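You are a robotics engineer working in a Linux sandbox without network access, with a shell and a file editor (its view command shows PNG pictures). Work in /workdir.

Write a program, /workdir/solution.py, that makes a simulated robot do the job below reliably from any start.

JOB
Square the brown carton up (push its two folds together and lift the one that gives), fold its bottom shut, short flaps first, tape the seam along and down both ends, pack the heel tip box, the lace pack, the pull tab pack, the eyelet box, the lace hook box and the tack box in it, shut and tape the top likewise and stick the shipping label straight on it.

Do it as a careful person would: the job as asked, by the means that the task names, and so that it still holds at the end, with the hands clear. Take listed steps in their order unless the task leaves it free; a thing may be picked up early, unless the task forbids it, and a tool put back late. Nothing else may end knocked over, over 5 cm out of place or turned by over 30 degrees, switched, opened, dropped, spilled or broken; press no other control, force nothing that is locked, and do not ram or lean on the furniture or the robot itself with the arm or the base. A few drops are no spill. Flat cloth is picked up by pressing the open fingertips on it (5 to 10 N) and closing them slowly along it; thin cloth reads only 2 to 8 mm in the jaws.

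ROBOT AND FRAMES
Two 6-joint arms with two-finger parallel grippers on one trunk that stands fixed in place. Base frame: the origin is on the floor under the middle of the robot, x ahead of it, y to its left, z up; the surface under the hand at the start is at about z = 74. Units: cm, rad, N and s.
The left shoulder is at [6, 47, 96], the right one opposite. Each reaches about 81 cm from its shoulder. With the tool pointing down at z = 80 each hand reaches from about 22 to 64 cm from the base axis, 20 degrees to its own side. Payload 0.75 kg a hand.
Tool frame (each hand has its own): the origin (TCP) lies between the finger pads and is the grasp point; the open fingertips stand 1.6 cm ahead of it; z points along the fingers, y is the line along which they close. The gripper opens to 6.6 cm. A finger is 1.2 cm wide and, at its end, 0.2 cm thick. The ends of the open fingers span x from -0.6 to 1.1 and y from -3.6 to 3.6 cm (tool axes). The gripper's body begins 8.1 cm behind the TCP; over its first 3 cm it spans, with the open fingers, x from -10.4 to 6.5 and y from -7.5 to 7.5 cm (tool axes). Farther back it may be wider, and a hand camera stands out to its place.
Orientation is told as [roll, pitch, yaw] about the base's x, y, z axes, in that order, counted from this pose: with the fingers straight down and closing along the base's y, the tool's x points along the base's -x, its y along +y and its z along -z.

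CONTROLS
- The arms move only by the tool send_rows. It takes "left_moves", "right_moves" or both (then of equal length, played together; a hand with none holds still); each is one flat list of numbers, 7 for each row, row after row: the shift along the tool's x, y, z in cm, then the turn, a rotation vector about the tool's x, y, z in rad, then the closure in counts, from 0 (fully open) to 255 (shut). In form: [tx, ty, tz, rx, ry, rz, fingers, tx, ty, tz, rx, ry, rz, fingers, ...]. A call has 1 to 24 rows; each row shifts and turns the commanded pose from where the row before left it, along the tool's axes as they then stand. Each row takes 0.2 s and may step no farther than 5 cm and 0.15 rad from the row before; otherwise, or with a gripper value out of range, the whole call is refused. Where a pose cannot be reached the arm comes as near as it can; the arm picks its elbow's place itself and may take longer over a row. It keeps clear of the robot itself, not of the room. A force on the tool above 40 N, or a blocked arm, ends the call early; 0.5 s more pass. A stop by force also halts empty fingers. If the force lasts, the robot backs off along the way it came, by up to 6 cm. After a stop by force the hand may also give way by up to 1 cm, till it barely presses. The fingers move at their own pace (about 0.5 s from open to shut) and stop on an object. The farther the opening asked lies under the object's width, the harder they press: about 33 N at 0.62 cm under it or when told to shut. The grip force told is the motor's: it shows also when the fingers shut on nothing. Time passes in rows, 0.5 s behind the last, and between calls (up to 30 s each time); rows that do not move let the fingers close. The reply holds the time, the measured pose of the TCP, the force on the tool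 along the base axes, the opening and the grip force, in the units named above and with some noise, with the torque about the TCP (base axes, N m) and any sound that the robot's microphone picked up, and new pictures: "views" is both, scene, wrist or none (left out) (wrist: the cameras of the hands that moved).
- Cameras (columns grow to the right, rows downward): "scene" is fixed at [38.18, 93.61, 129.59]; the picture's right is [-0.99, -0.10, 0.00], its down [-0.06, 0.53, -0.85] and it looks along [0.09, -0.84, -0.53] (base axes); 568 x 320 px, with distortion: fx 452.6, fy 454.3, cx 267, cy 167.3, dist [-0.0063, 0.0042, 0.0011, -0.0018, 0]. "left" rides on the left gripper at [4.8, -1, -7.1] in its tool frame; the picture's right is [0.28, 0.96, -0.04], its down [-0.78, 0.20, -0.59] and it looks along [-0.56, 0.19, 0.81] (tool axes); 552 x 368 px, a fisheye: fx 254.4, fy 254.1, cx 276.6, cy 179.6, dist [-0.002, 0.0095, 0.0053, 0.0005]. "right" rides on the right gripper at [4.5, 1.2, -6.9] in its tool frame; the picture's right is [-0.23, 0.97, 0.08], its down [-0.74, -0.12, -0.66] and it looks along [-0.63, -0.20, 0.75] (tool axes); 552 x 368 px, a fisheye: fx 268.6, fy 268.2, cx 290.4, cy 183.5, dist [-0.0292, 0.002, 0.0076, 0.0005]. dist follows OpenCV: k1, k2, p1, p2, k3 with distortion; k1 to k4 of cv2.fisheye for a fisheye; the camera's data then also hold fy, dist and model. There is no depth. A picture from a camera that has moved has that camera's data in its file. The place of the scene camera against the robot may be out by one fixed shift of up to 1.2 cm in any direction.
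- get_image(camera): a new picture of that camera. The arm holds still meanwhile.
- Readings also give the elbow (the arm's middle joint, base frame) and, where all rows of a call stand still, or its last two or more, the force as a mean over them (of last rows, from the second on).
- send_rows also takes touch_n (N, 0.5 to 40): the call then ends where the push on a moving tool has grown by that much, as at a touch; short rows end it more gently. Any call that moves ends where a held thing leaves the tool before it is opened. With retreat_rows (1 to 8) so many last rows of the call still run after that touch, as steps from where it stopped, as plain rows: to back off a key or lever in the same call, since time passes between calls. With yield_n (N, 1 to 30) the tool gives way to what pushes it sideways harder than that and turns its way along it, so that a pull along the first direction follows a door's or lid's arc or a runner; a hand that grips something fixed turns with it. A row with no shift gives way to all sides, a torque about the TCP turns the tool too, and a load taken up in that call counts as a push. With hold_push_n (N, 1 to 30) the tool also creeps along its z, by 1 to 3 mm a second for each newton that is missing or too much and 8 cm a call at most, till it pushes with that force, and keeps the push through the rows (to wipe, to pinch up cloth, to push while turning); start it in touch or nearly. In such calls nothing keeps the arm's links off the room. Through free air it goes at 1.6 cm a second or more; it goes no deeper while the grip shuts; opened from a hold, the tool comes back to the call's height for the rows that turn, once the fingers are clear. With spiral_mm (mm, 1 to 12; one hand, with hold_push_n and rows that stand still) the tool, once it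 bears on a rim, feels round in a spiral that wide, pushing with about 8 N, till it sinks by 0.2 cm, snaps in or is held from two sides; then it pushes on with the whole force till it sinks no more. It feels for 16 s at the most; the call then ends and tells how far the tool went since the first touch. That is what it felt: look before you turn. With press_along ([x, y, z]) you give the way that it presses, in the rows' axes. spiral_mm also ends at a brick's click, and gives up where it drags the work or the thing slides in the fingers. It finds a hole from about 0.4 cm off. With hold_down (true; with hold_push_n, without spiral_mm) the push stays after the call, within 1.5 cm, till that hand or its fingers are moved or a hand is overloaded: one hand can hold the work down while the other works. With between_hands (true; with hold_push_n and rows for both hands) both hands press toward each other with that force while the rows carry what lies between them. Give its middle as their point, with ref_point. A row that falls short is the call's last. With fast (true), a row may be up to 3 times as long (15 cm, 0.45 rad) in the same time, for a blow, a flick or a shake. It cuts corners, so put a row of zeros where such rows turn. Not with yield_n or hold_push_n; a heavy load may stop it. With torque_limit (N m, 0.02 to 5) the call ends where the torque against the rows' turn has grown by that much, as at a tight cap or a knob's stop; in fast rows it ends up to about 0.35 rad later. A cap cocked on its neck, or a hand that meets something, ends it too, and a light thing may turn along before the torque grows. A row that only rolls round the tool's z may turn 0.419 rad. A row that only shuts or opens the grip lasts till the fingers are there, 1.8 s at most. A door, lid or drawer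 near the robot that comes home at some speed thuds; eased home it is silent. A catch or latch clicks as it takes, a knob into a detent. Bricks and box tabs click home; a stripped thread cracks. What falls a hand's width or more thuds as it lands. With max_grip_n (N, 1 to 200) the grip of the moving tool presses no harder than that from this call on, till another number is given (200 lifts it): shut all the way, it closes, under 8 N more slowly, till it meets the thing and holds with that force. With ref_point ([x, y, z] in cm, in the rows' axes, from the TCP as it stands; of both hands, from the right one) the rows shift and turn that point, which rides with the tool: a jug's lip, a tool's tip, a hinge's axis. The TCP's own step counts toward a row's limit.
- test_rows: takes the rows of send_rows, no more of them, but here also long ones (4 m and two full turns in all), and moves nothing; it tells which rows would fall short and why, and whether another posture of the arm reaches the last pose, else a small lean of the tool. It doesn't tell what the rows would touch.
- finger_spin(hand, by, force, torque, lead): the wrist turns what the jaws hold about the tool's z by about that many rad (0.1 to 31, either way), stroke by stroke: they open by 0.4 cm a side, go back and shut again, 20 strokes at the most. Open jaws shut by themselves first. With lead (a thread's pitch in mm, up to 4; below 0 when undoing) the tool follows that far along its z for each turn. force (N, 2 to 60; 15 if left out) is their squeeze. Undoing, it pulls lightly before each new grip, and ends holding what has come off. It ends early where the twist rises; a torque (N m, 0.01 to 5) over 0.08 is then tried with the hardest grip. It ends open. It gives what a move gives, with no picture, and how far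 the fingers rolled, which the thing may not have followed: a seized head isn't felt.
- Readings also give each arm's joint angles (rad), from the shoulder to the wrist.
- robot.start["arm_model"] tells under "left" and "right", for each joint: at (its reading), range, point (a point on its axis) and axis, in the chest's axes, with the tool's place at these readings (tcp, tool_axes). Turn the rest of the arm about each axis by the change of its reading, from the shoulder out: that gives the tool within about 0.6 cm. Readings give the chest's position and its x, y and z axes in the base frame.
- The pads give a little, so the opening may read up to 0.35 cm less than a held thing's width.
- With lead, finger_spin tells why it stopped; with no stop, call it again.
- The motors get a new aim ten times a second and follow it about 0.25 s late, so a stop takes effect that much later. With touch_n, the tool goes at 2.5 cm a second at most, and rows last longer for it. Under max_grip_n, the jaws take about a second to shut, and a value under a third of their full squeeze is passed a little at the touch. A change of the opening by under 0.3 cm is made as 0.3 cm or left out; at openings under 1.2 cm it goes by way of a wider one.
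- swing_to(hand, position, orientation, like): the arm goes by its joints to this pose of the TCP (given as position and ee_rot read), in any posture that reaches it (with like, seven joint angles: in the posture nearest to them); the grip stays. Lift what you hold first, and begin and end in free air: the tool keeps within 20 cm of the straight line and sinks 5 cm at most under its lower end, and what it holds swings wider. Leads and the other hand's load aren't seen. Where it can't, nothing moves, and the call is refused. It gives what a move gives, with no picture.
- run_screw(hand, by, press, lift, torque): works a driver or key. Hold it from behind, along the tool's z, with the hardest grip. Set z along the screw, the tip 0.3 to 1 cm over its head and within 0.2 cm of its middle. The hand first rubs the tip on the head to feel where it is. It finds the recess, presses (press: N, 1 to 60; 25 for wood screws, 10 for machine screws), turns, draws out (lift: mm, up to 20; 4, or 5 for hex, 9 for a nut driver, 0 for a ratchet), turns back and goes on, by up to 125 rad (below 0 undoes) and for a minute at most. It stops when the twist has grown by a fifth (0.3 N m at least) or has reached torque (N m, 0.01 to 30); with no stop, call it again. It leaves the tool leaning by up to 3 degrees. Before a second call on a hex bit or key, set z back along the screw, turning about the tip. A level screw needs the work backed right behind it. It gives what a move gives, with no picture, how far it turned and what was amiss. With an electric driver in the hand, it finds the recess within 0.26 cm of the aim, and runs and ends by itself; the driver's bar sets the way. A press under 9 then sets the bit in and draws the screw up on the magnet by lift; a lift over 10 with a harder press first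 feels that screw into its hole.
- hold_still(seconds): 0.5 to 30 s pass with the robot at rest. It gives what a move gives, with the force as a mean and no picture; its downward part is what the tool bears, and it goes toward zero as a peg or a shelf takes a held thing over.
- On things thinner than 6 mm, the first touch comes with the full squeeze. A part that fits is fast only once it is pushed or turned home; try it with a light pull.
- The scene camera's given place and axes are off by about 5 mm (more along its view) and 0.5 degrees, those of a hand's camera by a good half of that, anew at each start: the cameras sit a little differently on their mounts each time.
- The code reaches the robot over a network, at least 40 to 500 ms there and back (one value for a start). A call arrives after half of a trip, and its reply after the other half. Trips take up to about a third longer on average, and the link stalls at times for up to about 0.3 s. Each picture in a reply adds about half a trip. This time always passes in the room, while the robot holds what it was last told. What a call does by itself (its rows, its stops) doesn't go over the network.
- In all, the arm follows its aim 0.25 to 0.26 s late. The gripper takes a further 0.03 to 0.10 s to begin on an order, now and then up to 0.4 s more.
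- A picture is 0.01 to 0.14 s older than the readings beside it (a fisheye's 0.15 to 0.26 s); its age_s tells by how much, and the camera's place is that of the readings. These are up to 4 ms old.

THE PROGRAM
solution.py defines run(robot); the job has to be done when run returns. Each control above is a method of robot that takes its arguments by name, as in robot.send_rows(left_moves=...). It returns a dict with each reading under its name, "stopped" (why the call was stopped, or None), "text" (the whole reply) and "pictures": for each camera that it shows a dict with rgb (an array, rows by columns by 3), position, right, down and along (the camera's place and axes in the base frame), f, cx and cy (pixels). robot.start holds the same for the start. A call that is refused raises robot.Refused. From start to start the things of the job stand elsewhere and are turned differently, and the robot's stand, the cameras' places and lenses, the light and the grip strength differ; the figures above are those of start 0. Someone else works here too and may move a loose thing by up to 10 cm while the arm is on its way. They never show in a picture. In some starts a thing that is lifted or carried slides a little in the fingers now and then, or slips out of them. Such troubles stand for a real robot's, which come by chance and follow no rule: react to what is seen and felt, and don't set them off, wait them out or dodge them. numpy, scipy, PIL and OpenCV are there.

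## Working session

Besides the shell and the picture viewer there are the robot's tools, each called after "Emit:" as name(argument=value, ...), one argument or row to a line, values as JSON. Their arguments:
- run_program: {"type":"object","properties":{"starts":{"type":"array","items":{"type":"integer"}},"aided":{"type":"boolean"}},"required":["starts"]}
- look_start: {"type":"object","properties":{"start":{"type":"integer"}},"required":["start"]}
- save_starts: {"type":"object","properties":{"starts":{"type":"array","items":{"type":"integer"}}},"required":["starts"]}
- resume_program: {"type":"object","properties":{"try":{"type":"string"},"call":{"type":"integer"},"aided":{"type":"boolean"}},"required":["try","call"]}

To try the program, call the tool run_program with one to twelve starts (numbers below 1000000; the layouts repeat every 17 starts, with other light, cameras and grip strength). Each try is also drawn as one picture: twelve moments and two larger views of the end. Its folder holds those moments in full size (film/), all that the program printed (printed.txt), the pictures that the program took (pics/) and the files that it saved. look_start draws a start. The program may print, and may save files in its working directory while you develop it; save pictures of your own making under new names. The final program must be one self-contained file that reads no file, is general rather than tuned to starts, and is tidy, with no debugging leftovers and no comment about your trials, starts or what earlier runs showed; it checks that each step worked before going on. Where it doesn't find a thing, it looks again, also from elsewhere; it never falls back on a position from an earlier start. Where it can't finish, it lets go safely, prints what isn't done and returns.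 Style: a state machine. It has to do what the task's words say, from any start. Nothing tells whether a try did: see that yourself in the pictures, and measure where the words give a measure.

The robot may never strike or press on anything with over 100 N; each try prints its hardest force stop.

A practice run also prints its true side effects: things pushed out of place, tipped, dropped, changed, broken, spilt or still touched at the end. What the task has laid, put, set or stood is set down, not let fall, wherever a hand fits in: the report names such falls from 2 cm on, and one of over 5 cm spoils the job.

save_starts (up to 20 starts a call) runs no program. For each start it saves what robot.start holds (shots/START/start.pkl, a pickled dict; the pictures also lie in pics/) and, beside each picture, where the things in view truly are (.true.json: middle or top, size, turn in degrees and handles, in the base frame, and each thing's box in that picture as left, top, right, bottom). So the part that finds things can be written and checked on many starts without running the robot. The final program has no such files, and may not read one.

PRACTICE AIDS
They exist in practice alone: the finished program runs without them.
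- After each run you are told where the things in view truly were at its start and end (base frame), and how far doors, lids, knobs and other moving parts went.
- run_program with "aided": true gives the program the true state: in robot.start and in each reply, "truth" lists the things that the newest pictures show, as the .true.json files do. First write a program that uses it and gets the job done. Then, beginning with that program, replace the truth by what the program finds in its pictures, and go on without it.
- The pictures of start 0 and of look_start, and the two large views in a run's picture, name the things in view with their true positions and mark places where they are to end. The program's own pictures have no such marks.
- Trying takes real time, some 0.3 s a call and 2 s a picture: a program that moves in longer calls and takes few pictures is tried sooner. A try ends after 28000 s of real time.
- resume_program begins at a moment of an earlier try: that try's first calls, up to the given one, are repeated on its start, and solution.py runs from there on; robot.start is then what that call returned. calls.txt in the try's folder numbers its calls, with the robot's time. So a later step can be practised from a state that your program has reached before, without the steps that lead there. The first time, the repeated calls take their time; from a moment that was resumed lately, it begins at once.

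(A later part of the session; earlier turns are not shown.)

```bash
cd /workdir && cat src/a_base.py src/b_model.py
```

```text
import itertools
import math
import re
import numpy as np
import cv2
from scipy.linalg import block_diag
from scipy.spatial.transform import Rotation

UP = np.array([0.0, 0.0, 1.0])
FINGERS_DOWN = np.diag([-1.0, 1.0, -1.0])
SIDES = ("left", "right")
rad = math.radians


def vec(*a):
    return np.array(a, float)


def unit(v):
    v = np.asarray(v, float)
    return v / (np.linalg.norm(v, axis=-1, keepdims=True) + 1e-12)


def norm(v):
    return float(np.linalg.norm(v))


def wrap(a, period=2 * math.pi):
    return (a + period / 2) % period - period / 2


def turn(v):
    return cv2.Rodrigues(np.asarray(v, float).reshape(3))[0]


def turn_of(R):
    return Rotation.from_matrix(R).as_rotvec()


def rx(a):
    c, s = math.cos(a), math.sin(a)
    return np.array([[1, 0, 0], [0, c, -s], [0, s, c]])


def ry(a):
    c, s = math.cos(a), math.sin(a)
    return np.array([[c, 0, s], [0, 1, 0], [-s, 0, c]])


def rz(a):
    c, s = math.cos(a), math.sin(a)
    return np.array([[c, -s, 0], [s, c, 0], [0, 0, 1]])


def aim(heading, dip, spin=0.0):
    """Tool axes with the fingers toward a heading, dipped below level and spun about themselves (degrees)."""
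    return rz(rad(heading)) @ ry(rad(90 + dip)) @ rz(rad(spin))


def axes(z, x=None, y=None):
    """Tool axes from the way the fingers point and a hint for x or y."""
    z = unit(z)
    if x is None:
        x = np.cross(y, z)
    x = unit(x - z * np.dot(x, z))
    return np.column_stack([x, np.cross(z, x), z])


class Pose:
    def __init__(self, p=(0, 0, 0), R=None):
        self.p = np.array(p, float)
        self.R = np.eye(3) if R is None else np.array(R, float)

    def __mul__(self, other):
        return Pose(self.p + self.R @ other.p, self.R @ other.R)

    def __call__(self, *points):
        points = points[0] if len(points) == 1 else points
        return np.asarray(points, float) @ self.R.T + self.p

    def inv(self):
        return Pose(-self.R.T @ self.p, self.R.T)

    def moved(self, shift):
        return Pose(self.p + shift, self.R)

    def ahead(self, d):
        return self.moved(self.R[:, 2] * d)

    def toward(self, other, s):
        return Pose(self.p + s * (other.p - self.p), self.R @ turn(s * turn_of(self.R.T @ other.R)))

    def __repr__(self):
        return "%s z%s x%s" % (np.round(self.p, 2), np.round(self.R[:, 2], 3), np.round(self.R[:, 0], 3))


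def yaw_of(pose):
    return math.atan2(pose.R[1, 0], pose.R[0, 0])


class Camera:
    """A picture with its lens and its place."""

    def __init__(self, data):
        self.rgb = np.ascontiguousarray(np.asarray(data["rgb"], np.uint8))
        self.h, self.w = self.rgb.shape[:2]
        u, _, vt = np.linalg.svd(np.column_stack([data["right"], data["down"], data["along"]]))
        self.pose = Pose(data["position"], u @ vt)
        self.f = vec(data["f"], data.get("fy", data["f"]))
        self.c = vec(data["cx"], data["cy"])
        self.k = np.r_[np.asarray(data.get("dist", ()), float), np.zeros(5)]
        self.fisheye = data.get("model") == "fisheye"

    def pixels_of(self, q):
        k = self.k
        if self.fisheye:
            r = np.hypot(q[..., 0], q[..., 1]) + 1e-9
            t = np.arctan2(r, q[..., 2])
            s = np.minimum(t, 1.4) ** 2
            d = t * (1 + s * (k[0] + s * (k[1] + s * (k[2] + s * k[3]))))
            return q[..., :2] * (d / r)[..., None] * self.f + self.c
        z = np.maximum(q[..., 2], 1e-3)
        x, y = q[..., 0] / z, q[..., 1] / z
        s = np.minimum(x * x + y * y, 2.0)
        g = 1 + s * (k[0] + s * (k[1] + s * k[4]))
        u = x * g + 2 * k[2] * x * y + k[3] * (s + 2 * x * x)
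        v = y * g + k[2] * (s + 2 * y * y) + 2 * k[3] * x * y
        return np.stack([u, v], -1) * self.f + self.c

    def project(self, points):
        return self.pixels_of((np.asarray(points, float) - self.pose.p) @ self.pose.R)

    def rays(self, pixels):
        m = (np.asarray(pixels, float) - self.c) / self.f
        k = self.k
        if self.fisheye:
            d = np.linalg.norm(m, axis=-1) + 1e-9
            t = d.copy()
            for _ in range(8):
                s = np.minimum(t, 1.4) ** 2
                t = d / (1 + s * (k[0] + s * (k[1] + s * (k[2] + s * k[3]))))
            q = np.concatenate([m * (np.sin(t) / d)[..., None], np.cos(t)[..., None]], -1)
        else:
            q = np.concatenate([m, np.ones_like(m[..., :1])], -1)
            for _ in range(5):
                q[..., :2] += m - (self.pixels_of(q) - self.c) / self.f
        return unit(q) @ self.pose.R.T

    def on_level(self, pixels, z):
        d = self.rays(pixels)
        return self.pose.p + d * ((z - self.pose.p[2]) / np.minimum(d[..., 2:], -1e-3))


def spins(angles, axis):
    """Turns about the y (1) or z (2) axis, one for each angle."""
    c, s = np.cos(angles), np.sin(angles)
    i, j = (axis + 1) % 3, (axis + 2) % 3
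    R = np.zeros(np.shape(angles) + (3, 3))
    R[..., axis, axis], R[..., i, i], R[..., j, j], R[..., i, j], R[..., j, i] = 1, c, c, -s, s
    return R


class Linkage:
    """Joint angles of one arm for tool poses, and the other way round."""
    UPPER, FORE, HAND, CRANK = 30.58, 30.0, 19.97, 0.196
    LOW = vec(-3.054, -1.815, 0.035, -3.054, -1.833, -3.054)
    HIGH = vec(3.054, 1.222, 3.107, 3.054, 2.199, 3.054)

    def __init__(self, side, shoulder):
        self.sign = 1.0 if side == "right" else -1.0
        self.shoulder = np.array(shoulder, float)

    def span(self, q):
        """How far the wrist is from the shoulder."""
        return (self.UPPER + self.FORE) * np.cos((q[..., 2] - self.CRANK) / 2)

    def solve(self, p, R):
        """Both postures (wrist bent one way or the other) for each of the poses."""
        w = p - self.HAND * R[..., 2] - self.shoulder
        d = np.clip(np.linalg.norm(w, axis=-1), 1, self.UPPER + self.FORE - 1e-6)
        az = np.arctan2(w[..., 1], w[..., 0])
        line = np.arctan2(np.hypot(w[..., 0], w[..., 1]), w[..., 2])
        upper = line - np.arccos((self.UPPER ** 2 + d * d - self.FORE ** 2) / (2 * self.UPPER * d))
        fore = line + np.arccos((self.FORE ** 2 + d * d - self.UPPER ** 2) / (2 * self.FORE * d))
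        m = np.swapaxes(spins(az, 2) @ spins(fore, 1), -1, -2) @ R
        bend = np.arccos(np.clip(m[..., 2, 2], -1, 1))
        roll, spin = np.arctan2(m[..., 1, 2], m[..., 0, 2]), np.arctan2(m[..., 2, 1], -m[..., 2, 0])
        s, lift = self.sign, upper - self.CRANK
        return np.array([np.stack([s * az, lift, fore - lift, s * wrap(roll + flip), way * bend, s * wrap(spin + flip)], -1)
                         for way, flip in ((1, 0), (-1, math.pi))])

    def sweep(self, q):
        """Elbow, wrist and tool axes for each of the postures."""
        s = self.sign
        a = spins(s * q[..., 0], 2)
        elbow = self.shoulder + (a @ spins(q[..., 1] + self.CRANK, 1))[..., 2] * self.UPPER
        f = a @ spins(q[..., 1] + q[..., 2], 1)
        return elbow, elbow + f[..., 2] * self.FORE, f @ spins(s * q[..., 3], 2) @ spins(q[..., 4], 1) @ spins(s * q[..., 5], 2)

    def postures(self, pose):
        return self.solve(pose.p, pose.R)

    def frames(self, q):
        elbow, wrist, R = self.sweep(q)
        return elbow, wrist, Pose(wrist + R[:, 2] * self.HAND, R)

    def nearest(self, pose, q):
        """The posture for this pose that follows on from q."""
        return min(q + wrap(self.postures(pose) - q), key=lambda c: np.abs(c - q).sum())

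    def slack(self, q):
        """How far the nearest joint is from its stop; the stretched elbow counts as one."""
        return np.minimum(np.minimum(q - self.LOW, self.HIGH - q).min(-1), (q[..., 2] - self.CRANK - 0.25) / 2)

    def weight(self, q, carried=(0, (0, 0, 0))):
        """Torque of the arm's own weight, and of a mass at a place in the hand, about each joint, N m."""
        s = self.sign
        elbow, wrist, tool = self.frames(q)
        a = rz(s * q[0])
        f = a @ ry(q[1] + q[2])
        axis = np.array([s * UP, a[:, 1], a[:, 1], s * f[:, 2], (f @ rz(s * q[3]))[:, 1], s * tool.R[:, 2]])
        pivot = np.array([self.shoulder, self.shoulder, elbow, wrist, wrist, wrist])
        torque = np.zeros(6)
        for last, mass, p in ((1, 0.8, self.shoulder + (elbow - self.shoulder) * 0.68), (2, 0.5, elbow + (wrist - elbow) * 0.35),
                              (3, 0.41, elbow + (wrist - elbow) * 0.84), (4, 0.115, tool(0, 0, -15.3)), (5, 0.59, tool(-2.4, 0, -9.5)),
                              (5, carried[0], tool(carried[1]))):
            arm = p - pivot[:last + 1]
            torque[:last + 1] += 0.0981 * mass * (axis[:last + 1, 1] * arm[:, 0] - axis[:last + 1, 0] * arm[:, 1])
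        return torque


def joints_read(reply, side):
    return np.delete(np.array(reply[side + "_joint angles"], float), 2)


class Boxes:
    """A thing made of boxes, each given as (pose, half sizes)."""
    CORNERS = np.array([[x, y, z] for x in (-1, 1) for y in (-1, 1) for z in (-1, 1)], float)

    def __init__(self, parts):
        self.parts = list(parts)
        self.p = np.array([a.p for a, _ in self.parts])
        self.R = np.array([a.R for a, _ in self.parts])
        self.half = np.array([h for _, h in self.parts], float)

    def place(self, index, local):
        return self.p[index] + np.einsum("nij,nj->ni", self.R[index], local)

    def corners(self):
        return self.p[:, None] + np.einsum("bij,bcj->bci", self.R, self.CORNERS * self.half[:, None])

    def depths(self, origin, rays):
        """How far each ray goes before it meets each box."""
        o = np.einsum("bij,bi->bj", self.R, origin - self.p)[:, None]
        d = rays @ self.R
        d[np.abs(d) < 1e-9] = 1e-9
        mid, wide = -o / d, self.half[:, None] / np.abs(d)
        near, far = (mid - wide).max(2), (mid + wide).min(2)
        return np.where((near < far) & (far > 0), near, np.inf)

    def distance(self, points):
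        """How far each point is from the nearest box (negative inside)."""
        flat = np.ascontiguousarray(points.reshape(-1, 3).T, np.float32)
        best = np.full(flat.shape[1], 99, np.float32)
        for p, R, half in zip(self.p, self.R, self.half):
            d = np.abs(np.float32(R.T) @ flat - np.float32(R.T @ p)[:, None]) - np.float32(half)[:, None]
            best = np.minimum(best, np.sqrt((np.maximum(d, 0) ** 2).sum(0)) + np.minimum(d.max(0), 0))
        return best.reshape(points.shape[:-1])

    def contour(self, cam, spacing):
        """Points of the visible contour edges: box, place in it, pixel, outward normal, depth of what lies behind."""
        eye = np.einsum("bij,bi->bj", self.R, cam.pose.p - self.p)
        rows = []
        for b, (e, h) in enumerate(zip(eye, self.half)):
            for k, i, j in ((0, 1, 2), (1, 2, 0), (2, 0, 1)):
                n = int(2 * h[k] / spacing)
                for si, sj in ((-1, -1), (-1, 1), (1, -1), (1, 1)):
                    if n and (si * e[i] > h[i]) != (sj * e[j] > h[j]):
                        row = np.zeros((n, 10))
                        row[:, i], row[:, j] = si * h[i], sj * h[j]
                        row[:, k] = ((np.arange(n) + 0.5) * 2 / n - 1) * h[k]
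                        row[:, 3 + k], row[:, 6 + i], row[:, 6 + j], row[:, 9] = 0.02, si * 0.02, sj * 0.02, b
                        rows.append(row)
        rows = np.vstack(rows)
        index, local = rows[:, 9].astype(int), rows[:, :3]
        points = self.place(index, local)
        uv = cam.project(points)
        normal = unit(cam.project(self.place(index, local + rows[:, 3:6])) - uv)[:, ::-1] * (1, -1)
        normal *= np.sign(((cam.project(self.place(index, local + rows[:, 6:9])) - uv) * normal).sum(1))[:, None]
        away = np.linalg.norm(points - cam.pose.p, axis=1)
        seen = self.depths(cam.pose.p, unit(points - cam.pose.p)).min(0) > away - 0.05
        seen &= (uv > 3).all(1) & (uv < (cam.w - 4, cam.h - 4)).all(1) & ((points - cam.pose.p) @ cam.pose.R[:, 2] > 0.3 * away)
        index, local, uv, normal = index[seen], local[seen], uv[seen], normal[seen]
        behind = self.depths(cam.pose.p, cam.rays(uv + 0.3 * normal)).min(0)
        behind = np.minimum(behind, self.depths(cam.pose.p, cam.rays(uv + 4 * normal)).min(0))
        return index, local, uv, normal, behind - away[seen]


CARD, LONG, SHORT, FLAP = 0.38, 24.0, 17.0, 8.6
RIM = (5.06, 4.68, 5.06, 4.68)
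FRONT, RIGHT, BACK, LEFT = range(4)
BOTTOM, TOP = -1, 1
INSET = (0.38, 0.36)
FLAT, SQUARE = rad(2), rad(90)


def wall_frames(pose, corner=SQUARE):
    """Frames in the middle of the front, right, back and left wall: x along it, y outward, z to the top."""
    a, b = vec(-LONG / 2, SHORT / 2, 0), vec(LONG / 2, SHORT / 2, 0)
    side = SHORT * vec(math.cos(corner), -math.sin(corner), 0)
    ring = [a, b, b + side, a + side, a]
    frames = []
    for p, q in zip(ring, ring[1:]):
        R = axes(UP, x=q - p)
        frames.append(pose * Pose((p + q) / 2 + R[:, 1] * CARD / 2, R))
    return frames


def flap_frame(wall, k, end, fold):
    """Frame on a flap's crease: x along it, y out of its outer face, z to its free edge."""
    return wall * Pose((0, 0, end * RIM[k]), (np.eye(3) if end == TOP else ry(math.pi)) @ rx(fold))


def carton_boxes(pose, corner=SQUARE, bottom=(0, 0, 0, 0), top=(0, 0, 0, 0)):
    """The four walls, the four bottom flaps and the four top flaps."""
    walls = wall_frames(pose, corner)
    wide = (LONG / 2, SHORT / 2) * 2
    parts = [(walls[k], (wide[k], CARD / 2, RIM[k])) for k in range(4)]
    for end, folds in ((BOTTOM, bottom), (TOP, top)):
        parts += [(flap_frame(walls[k], k, end, folds[k]).ahead(FLAP / 2), (wide[k] - INSET[k % 2], CARD / 2, FLAP / 2))
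                  for k in range(4)]
    return Boxes(parts)


def lying(x, y, yaw, table):
    """Pose of the carton when it lies on its front wall; yaw tells the way to its right wall."""
    return Pose((x, y, table + CARD + SHORT / 2), rz(yaw) @ rx(-math.pi / 2))


class Carton:
    """Where the carton is and how its creases stand."""

    def __init__(self, pose, corner, folds=np.zeros(8)):
        self.pose, self.corner, self.folds = pose, corner, np.array(folds, float)

    def flaps(self, end):
        return self.folds[:4] if end == BOTTOM else self.folds[4:]

    def boxes(self):
        return carton_boxes(self.pose, self.corner, self.flaps(BOTTOM), self.flaps(TOP))

    def middle(self):
        return self.pose(SHORT / 2 * math.cos(self.corner), SHORT / 2 * (1 - math.sin(self.corner)), 0)

    def at(self, x, y, yaw):
        """The same carton with its middle elsewhere; yaw tells the way to its right wall."""
        middle = self.middle()
        return Carton(Pose((x, y, middle[2]), rz(yaw - yaw_of(self.pose))) * self.pose.moved(-middle), self.corner, self.folds)

    def site(self):
        return vec(*self.middle()[:2], yaw_of(self.pose))

    def toward(self, other, s):
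        change = other.site() - self.site()
        change[2] = wrap(change[2])
        return Carton(self.pose, self.corner + s * (other.corner - self.corner), self.folds).at(*self.site() + s * change)

    def stands(self):
        return abs(self.pose.R[2, 2]) > 0.7

    def upper_folds(self):
        return self.flaps(self.upper_end())

    def upper_parts(self):
        return list(range(4, 8) if self.upper_end() == BOTTOM else range(8, 12))

    def crease(self, k, fold=0.0):
        return flap_frame(wall_frames(self.pose, self.corner)[k], k, self.upper_end(), fold)

    def upper_end(self):
        return TOP if self.pose.R[2, 2] > 0 else BOTTOM

    def lid(self):
        """Frame on the outer face of the upper end when shut: x along the seam toward the robot, y to the right arm."""
        along = self.pose.R[:, 0] * np.sign(self.pose.R[:, 0] @ (-1, 0.4, 0))
        return Pose(self.middle() + UP * (RIM[FRONT] + CARD / 2), axes(UP, x=along))

    def short_toward(self, arm):
        """The short wall on an arm's side."""
        return RIGHT if self.pose.R[1, 0] * arm.link.sign < 0 else LEFT

    def facing(self, x, y):
        """The wall that faces this way in the lid's frame."""
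        return int(np.argmax([wall.R[:, 1] @ self.lid().R @ (x, y, 0) for wall in wall_frames(self.pose, self.corner)]))


def standing(table, end):
    """Pose of the carton with one end up: the bottom, over its open top, or the top, over its shut bottom."""
    return Pose(UP * (table + RIM[FRONT] + CARD / 2)) if end == TOP else Pose(UP * (table + RIM[FRONT] + FLAP), rx(math.pi))


BOARD, LABEL, FEEDER = vec(10.5, 12.3, 0.3), vec(5.8, 3.87, 0.02), vec(5.5, 5.0, 3.75)
LEAFLET = [(Pose(R=ry(rad(30))).ahead(15.5), (0.1, 21.2, 15.5))]
ROLLER, HUB = 1.2, 3.78
ROLL_AXLE, HANDLE = vec(-10.5, 6.05, 0), vec(-23.3, 3.3, 0)
GUN_RED = [(Pose((-22.95, 3.3, 0)), (6.42, 1.0, 1.45))]
GUN_RED += [(Pose(ROLL_AXLE + UP * 2.55, rz(a)), (HUB, 0.268 * HUB, 0.05)) for a in np.arange(6) * math.pi / 6]
GUN_BALLS = np.array([(0, 0, w, 1.25) for w in (-1.6, 0, 1.6)] + [(-1.7, 1.7, w, 1.2) for w in (-1.6, 0, 1.6)] + [(-4.6, 2.7, 0, 2.8)]
                     + [(*(ROLL_AXLE + rz(a)[:, 0] * 2.8), 2.9) for a in np.arange(6) * math.pi / 3]
                     + [(*(HANDLE + (u, 0, 0)), 1.8) for u in (-4.8, -2.4, 0, 2.4, 4.8)])


def gun_parts(pose):
    """The tape gun. Its frame sits in the roller: x toward the nose, y to the blade's side, z along the axle."""
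    parts = [(Pose(HANDLE), (6.2, 1.1, 1.7)), (Pose((-3.3, 2.6, 0), rz(-0.7)), (5.4, 1.6, 2.7))]
    parts += [(Pose(ROLL_AXLE, rz(a)), (4.9, 2.2, 2.9)) for a in np.arange(4) * math.pi / 4]
    return [(pose * p, half) for p, half in parts]


FINGER_BALLS = np.array([(0.0, 0.15, 1.25, 0.35), (0.5, 0.15, 1.25, 0.35), (0.25, 0.45, 0.3, 0.8), (-0.5, 0.75, -1.1, 0.8),
                         (0.8, 0.75, -1.1, 0.8), (-0.8, 1.1, -2.6, 1.05), (1.0, 1.1, -2.6, 1.05), (-1.4, 1.4, -4.5, 1.2),
                         (1.3, 1.4, -4.5, 1.2), (-2.2, 1.7, -6.8, 1.35), (1.2, 1.7, -6.8, 1.35)])
FINGER_ENDS = 14


def hand_balls(side, width):
    """Balls (x, y, z, radius) that fill a gripper, the fingertips first."""
    eye = 1.3 if side == "right" else -1.3
    balls = [(x, s * (y + width / 2), z, r) for x, y, z, r in FINGER_BALLS for s in (-1, 1)]
    balls += [(x, y, -9.4, 1.75) for x in (-1.1, 0.4) for y in np.linspace(-5.9, 5.9, 6)]
    return np.array(balls + [(5.2, eye, -8.4, 1.45), (3.2, eye, -8.8, 0.9), (-8.6, 0, -11.7, 3.1), (-5, 0, -12.3, 1.7),
                             (-1.3, 0, -12.3, 3.1)])


def sample(image, pixels):
    pixels = np.asarray(pixels, np.float32)
    return cv2.remap(image, pixels[..., 0], pixels[..., 1], cv2.INTER_LINEAR, borderMode=cv2.BORDER_REPLICATE)
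```

```bash
cd /workdir && cat src/c_motion.py src/d_plan.py src/f_work.py
```

```text
TIP = 1.6
OPEN, SHUT = 0, 255


def tips(point, R, x=0.0, y=0.0):
    """Tool pose that puts the fingertips, or a spot beside them, at this point."""
    return Pose(np.asarray(point, float) - R @ (x, y, TIP), R)


def gap(width):
    """Closure that gives this opening."""
    return float(np.clip(255 * (1 - width / 6.6), 0, 255))


class Setback(Exception):
    """A step did not go as it should."""


class Arm:
    """One arm: where it truly is, where it is meant to be, and what it has been told."""
    FRICTION = vec(2.7, 10.0, 4.5, 3.2, 5.0, 3.8) / 1000
    BINDING = vec(0, 1.5, 0.7, 0, 0, 0) / 1000
    SAG = vec(0, 3.25, 1.7, 13, 8, 8) / 1000
    LINK_RADII = (4.2, 4.0, 3.5, 3.5, 3.0, 3.0, 4.5, 4.5, 3.5, 3.5)

    def __init__(self, side, start):
        self.side = side
        self.link = Linkage(side, np.add(start["chest position"], start["arm_model"][side]["point"][1]))
        self.offsets = np.zeros(6)
        self.grip = OPEN
        self.carry()
        self.read(start)
        self.rebase()

    def carry(self, balls=np.zeros((0, 4)), mass=(0, (0, 0, 0)), up=None):
        """Note what the hand holds: its shape, its mass and middle, and the side of it that has to stay up."""
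        self.load, self.mass, self.load_up = balls, mass, up

    def read(self, reply):
        self.reading = joints_read(reply, self.side)
        self.force = np.array(reply[self.side + "_contact_force"], float)
        self.torque = np.array(reply[self.side + "_ft_torque"], float)
        self.width = reply[self.side + "_width"]

    @property
    def q(self):
        return self.reading + self.offsets

    @property
    def pose(self):
        return self.link.frames(self.q)[2]

    @property
    def goal(self):
        return self.link.frames(self.goal_q)[2]

    def rebase(self):
        self.goal_q = self.q
        self.drift, self.trim = np.zeros(6), np.zeros(6)
        self.told = self.order(self.q, self.drift)

    def lead(self, q, drift):
        """How far the soft joints have to be asked beyond q to come to rest there."""
        weight = self.link.weight(q, self.mass)
        return (self.FRICTION + self.BINDING * np.abs(weight)) * drift - self.SAG * weight

    def order(self, q, drift):
        return self.link.frames(q - self.offsets + self.lead(q, drift) + self.trim)[2]

    def balls(self, q, width=None, loaded=True):
        """Middles and radii of the balls of hand, load and links, for each of the postures."""
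        elbow, wrist, R = self.link.sweep(np.asarray(q))
        own = np.vstack([hand_balls(self.side, self.width if width is None else width), self.load[:None if loaded else 0], (-0.7, 0, -16, 3.8)])
        hand = wrist[..., None, :] + (own[:, :3] + (0, 0, Linkage.HAND)) @ np.swapaxes(R, -1, -2)
        links = [wrist + (elbow - wrist) * s for s in np.linspace(0, 1, 7)]
        links += [elbow + (self.link.shoulder - elbow) * s for s in (0.2, 0.4, 0.6)]
        return np.concatenate([hand, np.stack(links, -2)], -2), np.r_[own[:, 3], self.LINK_RADII]

    def leg(self, q0, target, n):
        """Joint angles of n steps to a pose (in a straight line) or to a posture."""
        if isinstance(target, Pose):
            start, steps = self.link.frames(q0)[2], [q0]
            for i in range(n):
                steps.append(self.link.nearest(start.toward(target, (i + 1) / n), steps[-1]))
            return steps[1:]
        return [q0 + (target - q0) * (i + 1) / n for i in range(n)]

    def leg_rows(self, q0, target, pace):
        steps = [q0] + self.leg(q0, target, 8)
        poses = [self.link.frames(q)[2] for q in steps]
        length = sum(norm(b.p - a.p) for a, b in zip(poses, poses[1:]))
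        angle = sum(norm(turn_of(a.R.T @ b.R)) for a, b in zip(poses, poses[1:]))
        joints = np.abs(np.diff(steps, axis=0)).sum(0).max()
        return max(1, math.ceil(max(length / pace, angle / min(0.125, 0.05 + 0.04 * pace), joints / 0.25) - 1e-3))


class Body:
    """Both arms and the calls that move them."""

    def __init__(self, robot):
        self.robot = robot
        self.arms = {side: Arm(side, robot.start) for side in SIDES}
        self.left, self.right = self.arms["left"], self.arms["right"]
        self.reply, self.heard, self.halt = robot.start, "", None

    def take(self, reply):
        self.reply = reply
        for arm in self.arms.values():
            arm.read(reply)

    def move(self, ways, pace=2.0, **options):
        """Play a list of stages for each arm: a pose, a posture or None (stay), alone or paired with a closure."""
        tracks = {arm: [(arm.goal_q, arm.drift, arm.grip, arm.told)] for arm in ways}
        for i in range(max(map(len, ways.values()))):
            stages = {}
            for arm, way in ways.items():
                q, _, grip, _ = tracks[arm][-1]
                stage = way[i] if i < len(way) else None
                target, grip = stage if isinstance(stage, tuple) else (stage, grip)
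                stages[arm] = q, q if target is None else target, grip
            n = max(arm.leg_rows(q, target, pace) for arm, (q, target, _) in stages.items())
            for arm, (q0, target, grip) in stages.items():
                for q in arm.leg(q0, target, n):
                    before, drift = tracks[arm][-1][:2]
                    drift = np.clip(drift + (q - before) / 0.003, -1, 1)
                    tracks[arm].append((q, drift, grip, arm.order(q, drift)))
        return self.play(tracks, options, 2 * (pace <= 2 or any(arm.link.span(row[0]) > 54 for arm in ways for row in tracks[arm])))

    def play(self, tracks, options, again):
        """Send the tracks as rows. The joints' friction can trip the force limit, so after such a stop they may be taken up again."""
        rows = []
        for i in range(1, len(next(iter(tracks.values())))):
            steps = [track[i - 1][3].inv() * track[i][3] for track in tracks.values()]
            n = 1 + int(max(max(norm(s.p) / 4.9, norm(turn_of(s.R)) / 0.148) for s in steps))
            rows += [{arm: track[i][:3] + (track[i - 1][3].toward(track[i][3], (j + 1) / n),) for arm, track in tracks.items()}
                     for j in range(n)]
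        size = math.ceil(len(rows) / math.ceil(len(rows) / 24))
        for first in range(0, len(rows), size):
            moves = {arm.side + "_moves": [] for arm in tracks}
            for row in rows[first:first + size]:
                for arm, state in row.items():
                    step = arm.told.inv() * state[3]
                    arm.goal_q, arm.drift, arm.grip, arm.told = state
                    moves[arm.side + "_moves"] += [float(v) for v in (*step.p, *turn_of(step.R), arm.grip)]
            self.take(self.robot.send_rows(**moves, **options))
            self.heard += self.reply["text"]
            self.halt = self.reply["stopped"] or ("out of reach" in self.reply["text"] and "a pose is out of reach")
            if self.halt:
                row = re.search(r"stopped in row (\d+)", self.reply["text"])
                for arm in tracks:
                    self.anchor(arm)
                if not (again and row and "force" in self.halt):
                    return False
                rest = rows[first + max(int(row[1]) - 2, 0):]
                return self.play({arm: [(None, None, None, arm.told)] + [row[arm] for row in rest] for arm in tracks}, options, again - 1)
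        return True

    def anchor(self, arm):
        """Rows are relative: tell the arm its own pose once, so that the commanded pose is known."""
        arm.rebase()
        angles = Rotation.from_matrix(arm.told.R @ FINGERS_DOWN).as_euler("xyz")
        try:
            self.take(self.robot.swing_to(hand=arm.side, position=arm.told.p.tolist(), orientation=angles.tolist(),
                                          like=self.reply[arm.side + "_joint angles"]))
        except self.robot.Refused as e:
            print("   anchor refused", e)

    def settle(self, *arms, within=0.15):
        """Correct what is left between the goal and the true pose."""
        for _ in range(3):
            off = [arm for arm in arms if norm(arm.goal.p - arm.pose.p) > within]
            if not off:
                return
            for arm in off:
                error = arm.goal_q - arm.q
                told = arm.link.nearest(arm.told, arm.reading) + arm.offsets
                back = (error * arm.drift < 0) & (np.abs(error) > 0.002)
                arm.drift = np.where(back, np.sign(error), arm.drift)
                arm.trim = np.where(back, arm.trim, told + error * (np.abs(error) > 0.001) - arm.goal_q - arm.lead(arm.goal_q, arm.drift))
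            self.move({arm: [None] for arm in off})


FRAME = [(Pose((-10, 0, 63.3)), (30, 62, 20)), (Pose((6, 47, 88)), (7, 7, 10)), (Pose((6, -47, 88)), (7, 7, 10))]


def ball_gaps(a, ra, b, rb):
    """Least gap between two sets of balls."""
    d = (a ** 2).sum(-1)[..., None] + (b ** 2).sum(-1)[..., None, :] - 2 * a @ np.swapaxes(b, -1, -2)
    return (np.sqrt(np.maximum(d, 0)) - ra[:, None] - rb).min((-1, -2))


class Space:
    """What one arm has to keep clear of: things, the work (which its finger ends and load may touch) and the other arm."""
    LEVER = vec(55, 55, 45, 22, 24, 12)

    def __init__(self, arm, things, work=(), other=None, width=None):
        self.arm, self.other, self.width = arm, other, width
        self.things, self.work = Boxes(list(things) + FRAME), Boxes(work)

    def clearance(self, q):
        c, r = self.arm.balls(q, self.width)
        links = len(Arm.LINK_RADII)
        free = (self.things.distance(c) - r).min(-1)
        body = np.r_[FINGER_ENDS:len(r) - links - 1 - len(self.arm.load), len(r) - links - 1:len(r)]
        free = np.minimum(free, (self.work.distance(c[..., body, :]) - r[body]).min(-1))
        free = np.minimum(free, ball_gaps(c[..., :-links - 1, :], r[:-links - 1], c[..., 2 - links:, :], r[2 - links:]))
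        if self.other is not None:
            free = np.minimum(free, ball_gaps(c, r, *self.other) - 0.5)
        if self.arm.load_up is not None:
            free = np.minimum(free, 12 + 40 * (self.arm.link.sweep(q)[2] @ self.arm.load_up)[..., 2])
        return free

    def rate(self, ways, bias=0.0, margin=2.0):
        """Cost of each way (equally long lists of poses) in its better posture, and the joint angles along it."""
        link = self.arm.link
        q = link.solve(np.array([[a.p for a in way] for way in ways]), np.array([[a.R for a in way] for way in ways]))
        q = np.unwrap(q, axis=2)
        slack = link.slack(q - self.arm.offsets).min(-1)
        bend = np.abs(q[..., 4]).min(-1)
        jump = np.abs(np.diff(q[..., 3], axis=2, prepend=q[..., :1, 3])).max(-1)
        cost = bias + 30 * np.maximum(0.25 - slack, 0) ** 2 + 15 * np.maximum(0.5 - bend, 0) ** 2
        cost = cost + 0.03 * np.abs(q[:, :, 0] - self.arm.goal_q).sum(-1) + 0.1 * (q[:, :, 0, 4] < 0)
        cost += (np.maximum(link.span(q).max(-1) - 54.5, 0) / 2.4) ** 2
        cost[(slack < 0.03) | (bend < 0.17) | (jump > 1.3)] = np.inf
        usable = np.isfinite(cost)
        if usable.any():
            free = self.clearance(q[usable]).min(-1)
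            cost[usable] += 4 * (np.maximum(margin - free, 0) / margin) ** 2 + 20 * np.maximum(-free, 0)
        best, each = cost.argmin(0), np.arange(len(ways))
        return cost[best, each], q[best, each]

    def route(self, start, end, margin=2.0):
        """Postures that lead from start to end through free air."""
        ends = self.clearance(np.array([start, end]))
        span = lambda a, b: np.linalg.norm((a - b) * self.LEVER, axis=-1)

        def reached(a, b):
            line = np.linspace(a, b, int(span(a, b) / 1.2) + 2)
            need = np.minimum(ends[0] + 0.04 * span(line, start), ends[1] + 0.04 * span(line, end)) - 0.15
            blocked = np.flatnonzero(self.clearance(line) < np.minimum(need, margin))
            return (line[max(blocked[0] - 2, 0)], False) if len(blocked) else (b, True)

        def branch(tree, i):
            return [] if i < 0 else branch(tree, tree[1][i]) + [tree[0][i]]

        def grow(tree, toward):
            i = int(span(np.array(tree[0]), toward).argmin())
            q, whole = reached(tree[0][i], toward)
            tree[0].append(q)
            tree[1].append(i)
            return q, whole

        if reached(start, end)[1]:
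            return [end]
        chance = np.random.default_rng(0)
        low = np.maximum(Linkage.LOW + 0.2, (-0.9, -1.2, 0.95, -3, -1.6, -3))
        high = np.minimum(Linkage.HIGH - 0.2, (1.7, 1.0, 2.7, 3, 1.9, 3))
        trees, found = (([start], [-1]), ([end], [-1])), []
        for n in range(900):
            spread = vec(0.4, 0.4, 0.4, 0.6, 0.6, 0.8) * min(0.5 + n / 60, 2.5)
            toward = start + (end - start) * chance.uniform(0, 1) + spread * (chance.normal(size=6) - (0, 0.7, 0.2, 0, 0, 0))
            if grow(trees[1 - n % 2], grow(trees[n % 2], np.clip(toward, low, high))[0])[1]:
                path = branch(trees[0], len(trees[0][0]) - 1) + branch(trees[1], len(trees[1][0]) - 1)[-2::-1]
                found.append(self.shorten(path, lambda a, b: reached(a, b)[1]))
            if len(found) >= 4 or (found and n > 100):
                return min(found, key=lambda path: span(np.array(path[1:]), np.array(path[:-1])).sum())[1:]
        raise Setback("the %s arm finds no free way" % self.arm.side)

    @staticmethod
    def shorten(path, open_between):
        for _ in range(3):
            i = 1
            while i < len(path) - 1:
                if open_between(path[i - 1], path[i + 1]):
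                    del path[i]
                    continue
                nearer = 0.7 * path[i] + 0.15 * (path[i - 1] + path[i + 1])
                if open_between(path[i - 1], nearer) and open_between(nearer, path[i + 1]):
                    path[i] = nearer
                i += 1
        return path


class Plan:
    """A way (a list of poses) for one hand or for each of the two, with the joint angles along it and what it costs."""

    def __init__(self, cost, ways, angles, choice=0, width=6.6):
        self.cost, self.ways, self.angles, self.choice, self.width = cost, ways, angles, choice, width

    def __lt__(self, other):
        return self.cost < other.cost

    def join(self, other, width):
        """This plan played together with one for the other hand."""
        angles = {**self.angles, **other.angles}
        apart = ball_gaps(*(part for arm, q in angles.items() for part in arm.balls(q, width))).min()
        crowding = max(2.5 - apart, 0) ** 2 + 20 * max(0.5 - apart, 0)
        return Plan(self.cost + other.cost + crowding, {**self.ways, **other.ways}, angles, self.choice, width)


class Worker(Body):
    """The arms in the room: what stands where, and planned moves among it."""
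    LIMIT = 14

    def __init__(self, robot):
        super().__init__(robot)
        self.table = 74.0
        self.outline = None
        self.carton = None
        self.things = {}

    def other(self, arm):
        return self.right if arm is self.left else self.left

    def space(self, arm, touch=(), without=(), width=None, other=None, extra=()):
        """The room for one arm, with the other one in a posture; the parts of the carton go by their numbers."""
        groups = dict(self.things, extra=extra, table=[(Pose((60, 0, self.table - 10)), (60, 90, 10))])
        groups.update({k: [part] for k, part in enumerate(self.carton.boxes().parts if self.carton else ())})
        named = lambda name, names: name in names or (isinstance(name, int) and "carton" in names)
        parts = lambda touched: [part for name, group in groups.items() for part in group
                                 if not named(name, without) and named(name, touch) == touched]
        return Space(arm, parts(False), parts(True), None if other is None else self.other(arm).balls(other), width)

    def rated(self, arm, ways, bias=0.0, margin=2.0, **room):
        cost, q = self.space(arm, **room).rate(ways, np.asarray(bias), margin)
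        return [Plan(cost[i], {arm: way}, {arm: q[i]}, i, room.get("width")) for i, way in enumerate(ways)]

    def plan(self, arm, ways, bias=0.0, **room):
        """The best of these ways for one hand."""
        return min(self.rated(arm, ways, bias, **room))

    def plan_both(self, ways, bias=0.0, arms=None, **room):
        """The best of these ways for both hands, each a list of pairs of poses."""
        first, second = (self.rated(arm, [[pair[i] for pair in way] for way in ways], np.divide(bias, 2), **room)
                         for i, arm in enumerate(arms or self.arms.values()))
        return self.best_together(zip(first, second), room["width"])

    def plan_each(self, ways, **room):
        """The best way for each hand out of its own, such that the two keep apart."""
        return self.best_together(itertools.product(*(sorted(self.rated(arm, own, **room))[:20] for arm, own in ways.items())), room["width"])

    @staticmethod
    def best_together(pairs, width):
        best = Plan(math.inf, {}, {})
        for first, second in sorted(pairs, key=lambda pair: pair[0].cost + pair[1].cost):
            if first.cost + second.cost < best.cost:
                best = min(best, first.join(second, width))
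        return best

    def begin(self, plan, *grips, pace=4.0):
        """Bring the hands to where a plan begins, and a hand that has no part in it out of the way."""
        if plan.cost > self.LIMIT:
            raise Setback("the hands have no room to work")
        for arm, q in plan.angles.items():
            idle = self.other(arm)
            if idle not in plan.angles and ball_gaps(*arm.balls(q), *idle.balls(idle.goal_q)).min() < 5:
                self.park(idle)
        self.travel({arm: q[0] for arm, q in plan.angles.items()}, *grips, pace=pace)

    def follow(self, plan, first, last=None, **options):
        self.go({arm: way[first:last] for arm, way in plan.ways.items()}, **options)

    def go(self, ways, **options):
        if not self.move(ways, **options):
            raise Setback(self.halt)

    def wait(self, seconds):
        self.take(self.robot.hold_still(seconds=seconds))

    def set_grip(self, arms, grip, **options):
        self.go({arm: [(None, grip), None, None] for arm in arms}, **options)

    def travel(self, goals, *grips, pace=4.0):
        """Bring arms to their postures through free air, and set their fingers on the way."""
        grips = dict(zip(goals, itertools.cycle(grips or [arm.grip for arm in goals])))

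        def route(arm, other):
            space = self.space(arm, width=max(arm.width, 6.6 * (1 - grips[arm] / 255)), other=other)
            return [arm.goal_q] + space.route(arm.goal_q, goals[arm])

        def swept(arm, path):
            middles, radii = arm.balls(np.vstack([np.linspace(a, b, 8) for a, b in zip(path, path[1:])]), 6.6)
            return middles[:, ::2].reshape(-1, 3), np.tile(radii[::2], len(middles))

        def arrives(paths):
            ways = {arm: [(stage, grips[arm]) for q in path[1:] for stage in (q, None)] for arm, path in paths.items()}
            self.go(ways, pace=pace)
            for arm in paths:
                if np.abs(arm.q - goals[arm]).max() > 0.15:
                    self.anchor(arm)
                    raise Setback("the %s arm does not get through" % arm.side)

        room = lambda arm: ball_gaps(*arm.balls(goals[arm]), *self.other(arm).balls(self.other(arm).goal_q))
        order = sorted(goals, key=room, reverse=True)
        if len(goals) == 2:
            paths = {arm: route(arm, None) for arm in goals}
            if ball_gaps(*swept(self.left, paths[self.left]), *swept(self.right, paths[self.right])) > 5:
                return arrives(paths)
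            if room(order[0]) < 2:
                self.park(order[1])
        for arm in order:
            arrives({arm: route(arm, self.other(arm).goal_q)})

    def park(self, *arms):
        self.travel({arm: arm.link.postures(Pose(arm.link.shoulder * (1, 0.9, 1) + (30, 0, 8), aim(0, 90)))[0] for arm in arms})


class Watcher(Worker):
    """Looking: where to look from, and what the pictures tell of the room."""

    def __init__(self, robot):
        super().__init__(robot)
        self.eyes = {"left": Eye(self.left), "right": Eye(self.right), "scene": Eye()}
        self.taped = set()

    def pictures(self, *names):
        return [View(self.robot.get_image(camera=name)["pictures"][name], self.eyes[name], self.arms.values()) for name in names]

    def glances(self, arm, target, away, dips=(25, 40, 55, 70, 85), other=None):
        """Postures in which the hand's camera has a free view of a place: their costs, angles and lines of sight."""
        s = arm.link.sign
        gaze, eye = axes(vec(-0.27, -0.13 * s, 0.95), x=vec(1, 0, 0)).T, vec(4.65, 1.1 * s, -7)
        lines = [aim(heading, dip) for dip in dips for heading in np.arange(0, 360, 22 / math.cos(rad(min(dip, 76))))]
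        frames = [(line @ rz(roll), away * far) for line in lines for roll in np.arange(10) * math.pi / 5 for far in (0.85, 1, 1.25)]
        sight, far = np.array([R[:, 2] for R, _ in frames]), np.array([d for _, d in frames])
        space = self.space(arm, width=6.6, other=self.other(arm).goal_q if other is None else other)
        cost, q = space.rate([[Pose(target - R[:, 2] * d - R @ gaze @ eye, R @ gaze)] for R, d in frames], 2 * np.abs(far / away - 1), 4.0)
        between = target - sight[:, None] * (far[:, None] * np.linspace(0.2, 1, 6))[..., None]
        cost += 3 * (ball_gaps(between, np.full(6, 3.0), *space.other) < 0)
        return cost, q[:, 0], sight

    def look(self, *wishes):
        """Pictures by the hands' cameras; a wish is (arm, place, about how far from it, about what line of sight)."""
        goals = {}
        for arm, target, away, sight in wishes:
            other = goals.get(self.other(arm), self.other(arm).goal_q * (len(wishes) == 1))
            cost, q, lines = self.glances(arm, np.asarray(target, float), away, other=other)
            cost += 8 * (1 - lines @ unit(sight)) + 0.15 * np.abs(q - arm.goal_q).sum(1)
            if cost.min() > 25:
                raise Setback("the %s hand finds no place to look from" % arm.side)
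            goals[arm] = q[cost.argmin()]
        self.travel(goals, OPEN)
        return self.pictures(*(arm.side for arm in goals))

    def look_round(self, arm, target, count=8):
        """Pictures of a place from postures that are as unlike as can be."""
        self.park(self.other(arm))
        cost, q, _ = self.glances(arm, target, 33, (40, 55, 70, 85))
        q, chosen, views = q[cost < max(2.0, np.sort(cost)[20])], [arm.goal_q], []
        for _ in range(count):
            chosen.append(q[np.min([np.linalg.norm((q - c) * (2, 2, 2, 1, 1.3, 0.6), axis=1) for c in chosen], 0).argmax()])
        del chosen[0]
        while chosen:
            self.travel({arm: chosen.pop(int(np.argmin([np.abs(c - arm.goal_q).sum() for c in chosen])))})
            views += self.pictures(arm.side)
        return views

    def search(self, name, arm, place, away, finder, views=()):
        """Find a thing in the pictures at hand, or else in new ones of a place and from round about it. Gives its pose and scale."""
        views = list(views)
        for x, y in [(0, 0)] * (1 + bool(views)) + [(-1, -1), (1, 1), (-1, 1), (1, -1)]:
            if views:
                sure, pose, scale = finder(views, 11 + 6 * abs(x))
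                print("   search", name, sure, pose.p)
                if sure > 0.45:
                    return pose, scale
            views += self.look((arm, np.add(place, (7 * x, 7 * y, 0)), away * (1 + abs(x) / 4), (0.3 * x, 0.3 * y, -1)))
            views[-1].hide(self.carton.boxes())
        raise Setback("the %s is not to be found" % name)

    def confirm(self, name, arm, pose, parts, tint):
        """Make sure that a thing has not been moved while the hand was on its way to it."""
        sure, seen, _ = locate(self.pictures(arm.side), parts, tint, [(0, pose)], (0.5, 0.5, 0.2, 0.1, 0.001))
        print("   confirm", name, sure, seen.p - pose.p, yaw_of(seen) - yaw_of(pose))
        if sure < 0.25 or norm(seen(parts[0][0].p) - pose(parts[0][0].p)) > 0.7:
            raise Setback("the %s is no longer where it was" % name)

    def see_carton(self, *others, views=()):
        """Find the carton anew, about as it is believed to be or else as one of the others. Gives the pictures."""
        views, expected = list(views), (self.carton, *others)
        for swing in (0, 35):
            if swing or not views:
                views += self.look(*((arm, self.carton.middle(), 36 + swing / 5, aim(arm.link.sign * (45 + swing), 50 + swing / 2)[:, 2])
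                                     for arm in self.arms.values() if not len(arm.load))) + self.pictures("scene")
            shifts = itertools.product((-7, 0, 7), (-7, 0, 7), (-0.35, 0.35)) if swing else [(0, 0, 0)]
            fit, carton, _ = max(((*fit_carton(views, carton, self.taped, shift), carton in others) for shift in shifts for carton in expected),
                                 key=lambda found: found[0].share - 0.12 * found[2])
            print("   carton share", fit.share, fit.shifts.ravel())
            if fit.share > (0.45 if swing else 0.6):
                self.carton = carton
                return views
        raise Setback("the carton is not to be made out")

    def confirm_carton(self):
        """Make sure that the carton has not been moved while the hands were on their way."""
        for names in (["scene"], SIDES):
            fit = Fit(self.pictures(*names), lambda x: self.carton.at(*x).boxes(), self.carton.site(), (0.2, 0.2, 0.02), CARDBOARD, slip=0.7)
            print("   confirm carton", fit.run(5, 3).share, fit.points)
            if fit.share > 0.45:
                return
        raise Setback("the carton is no longer where it was")
```

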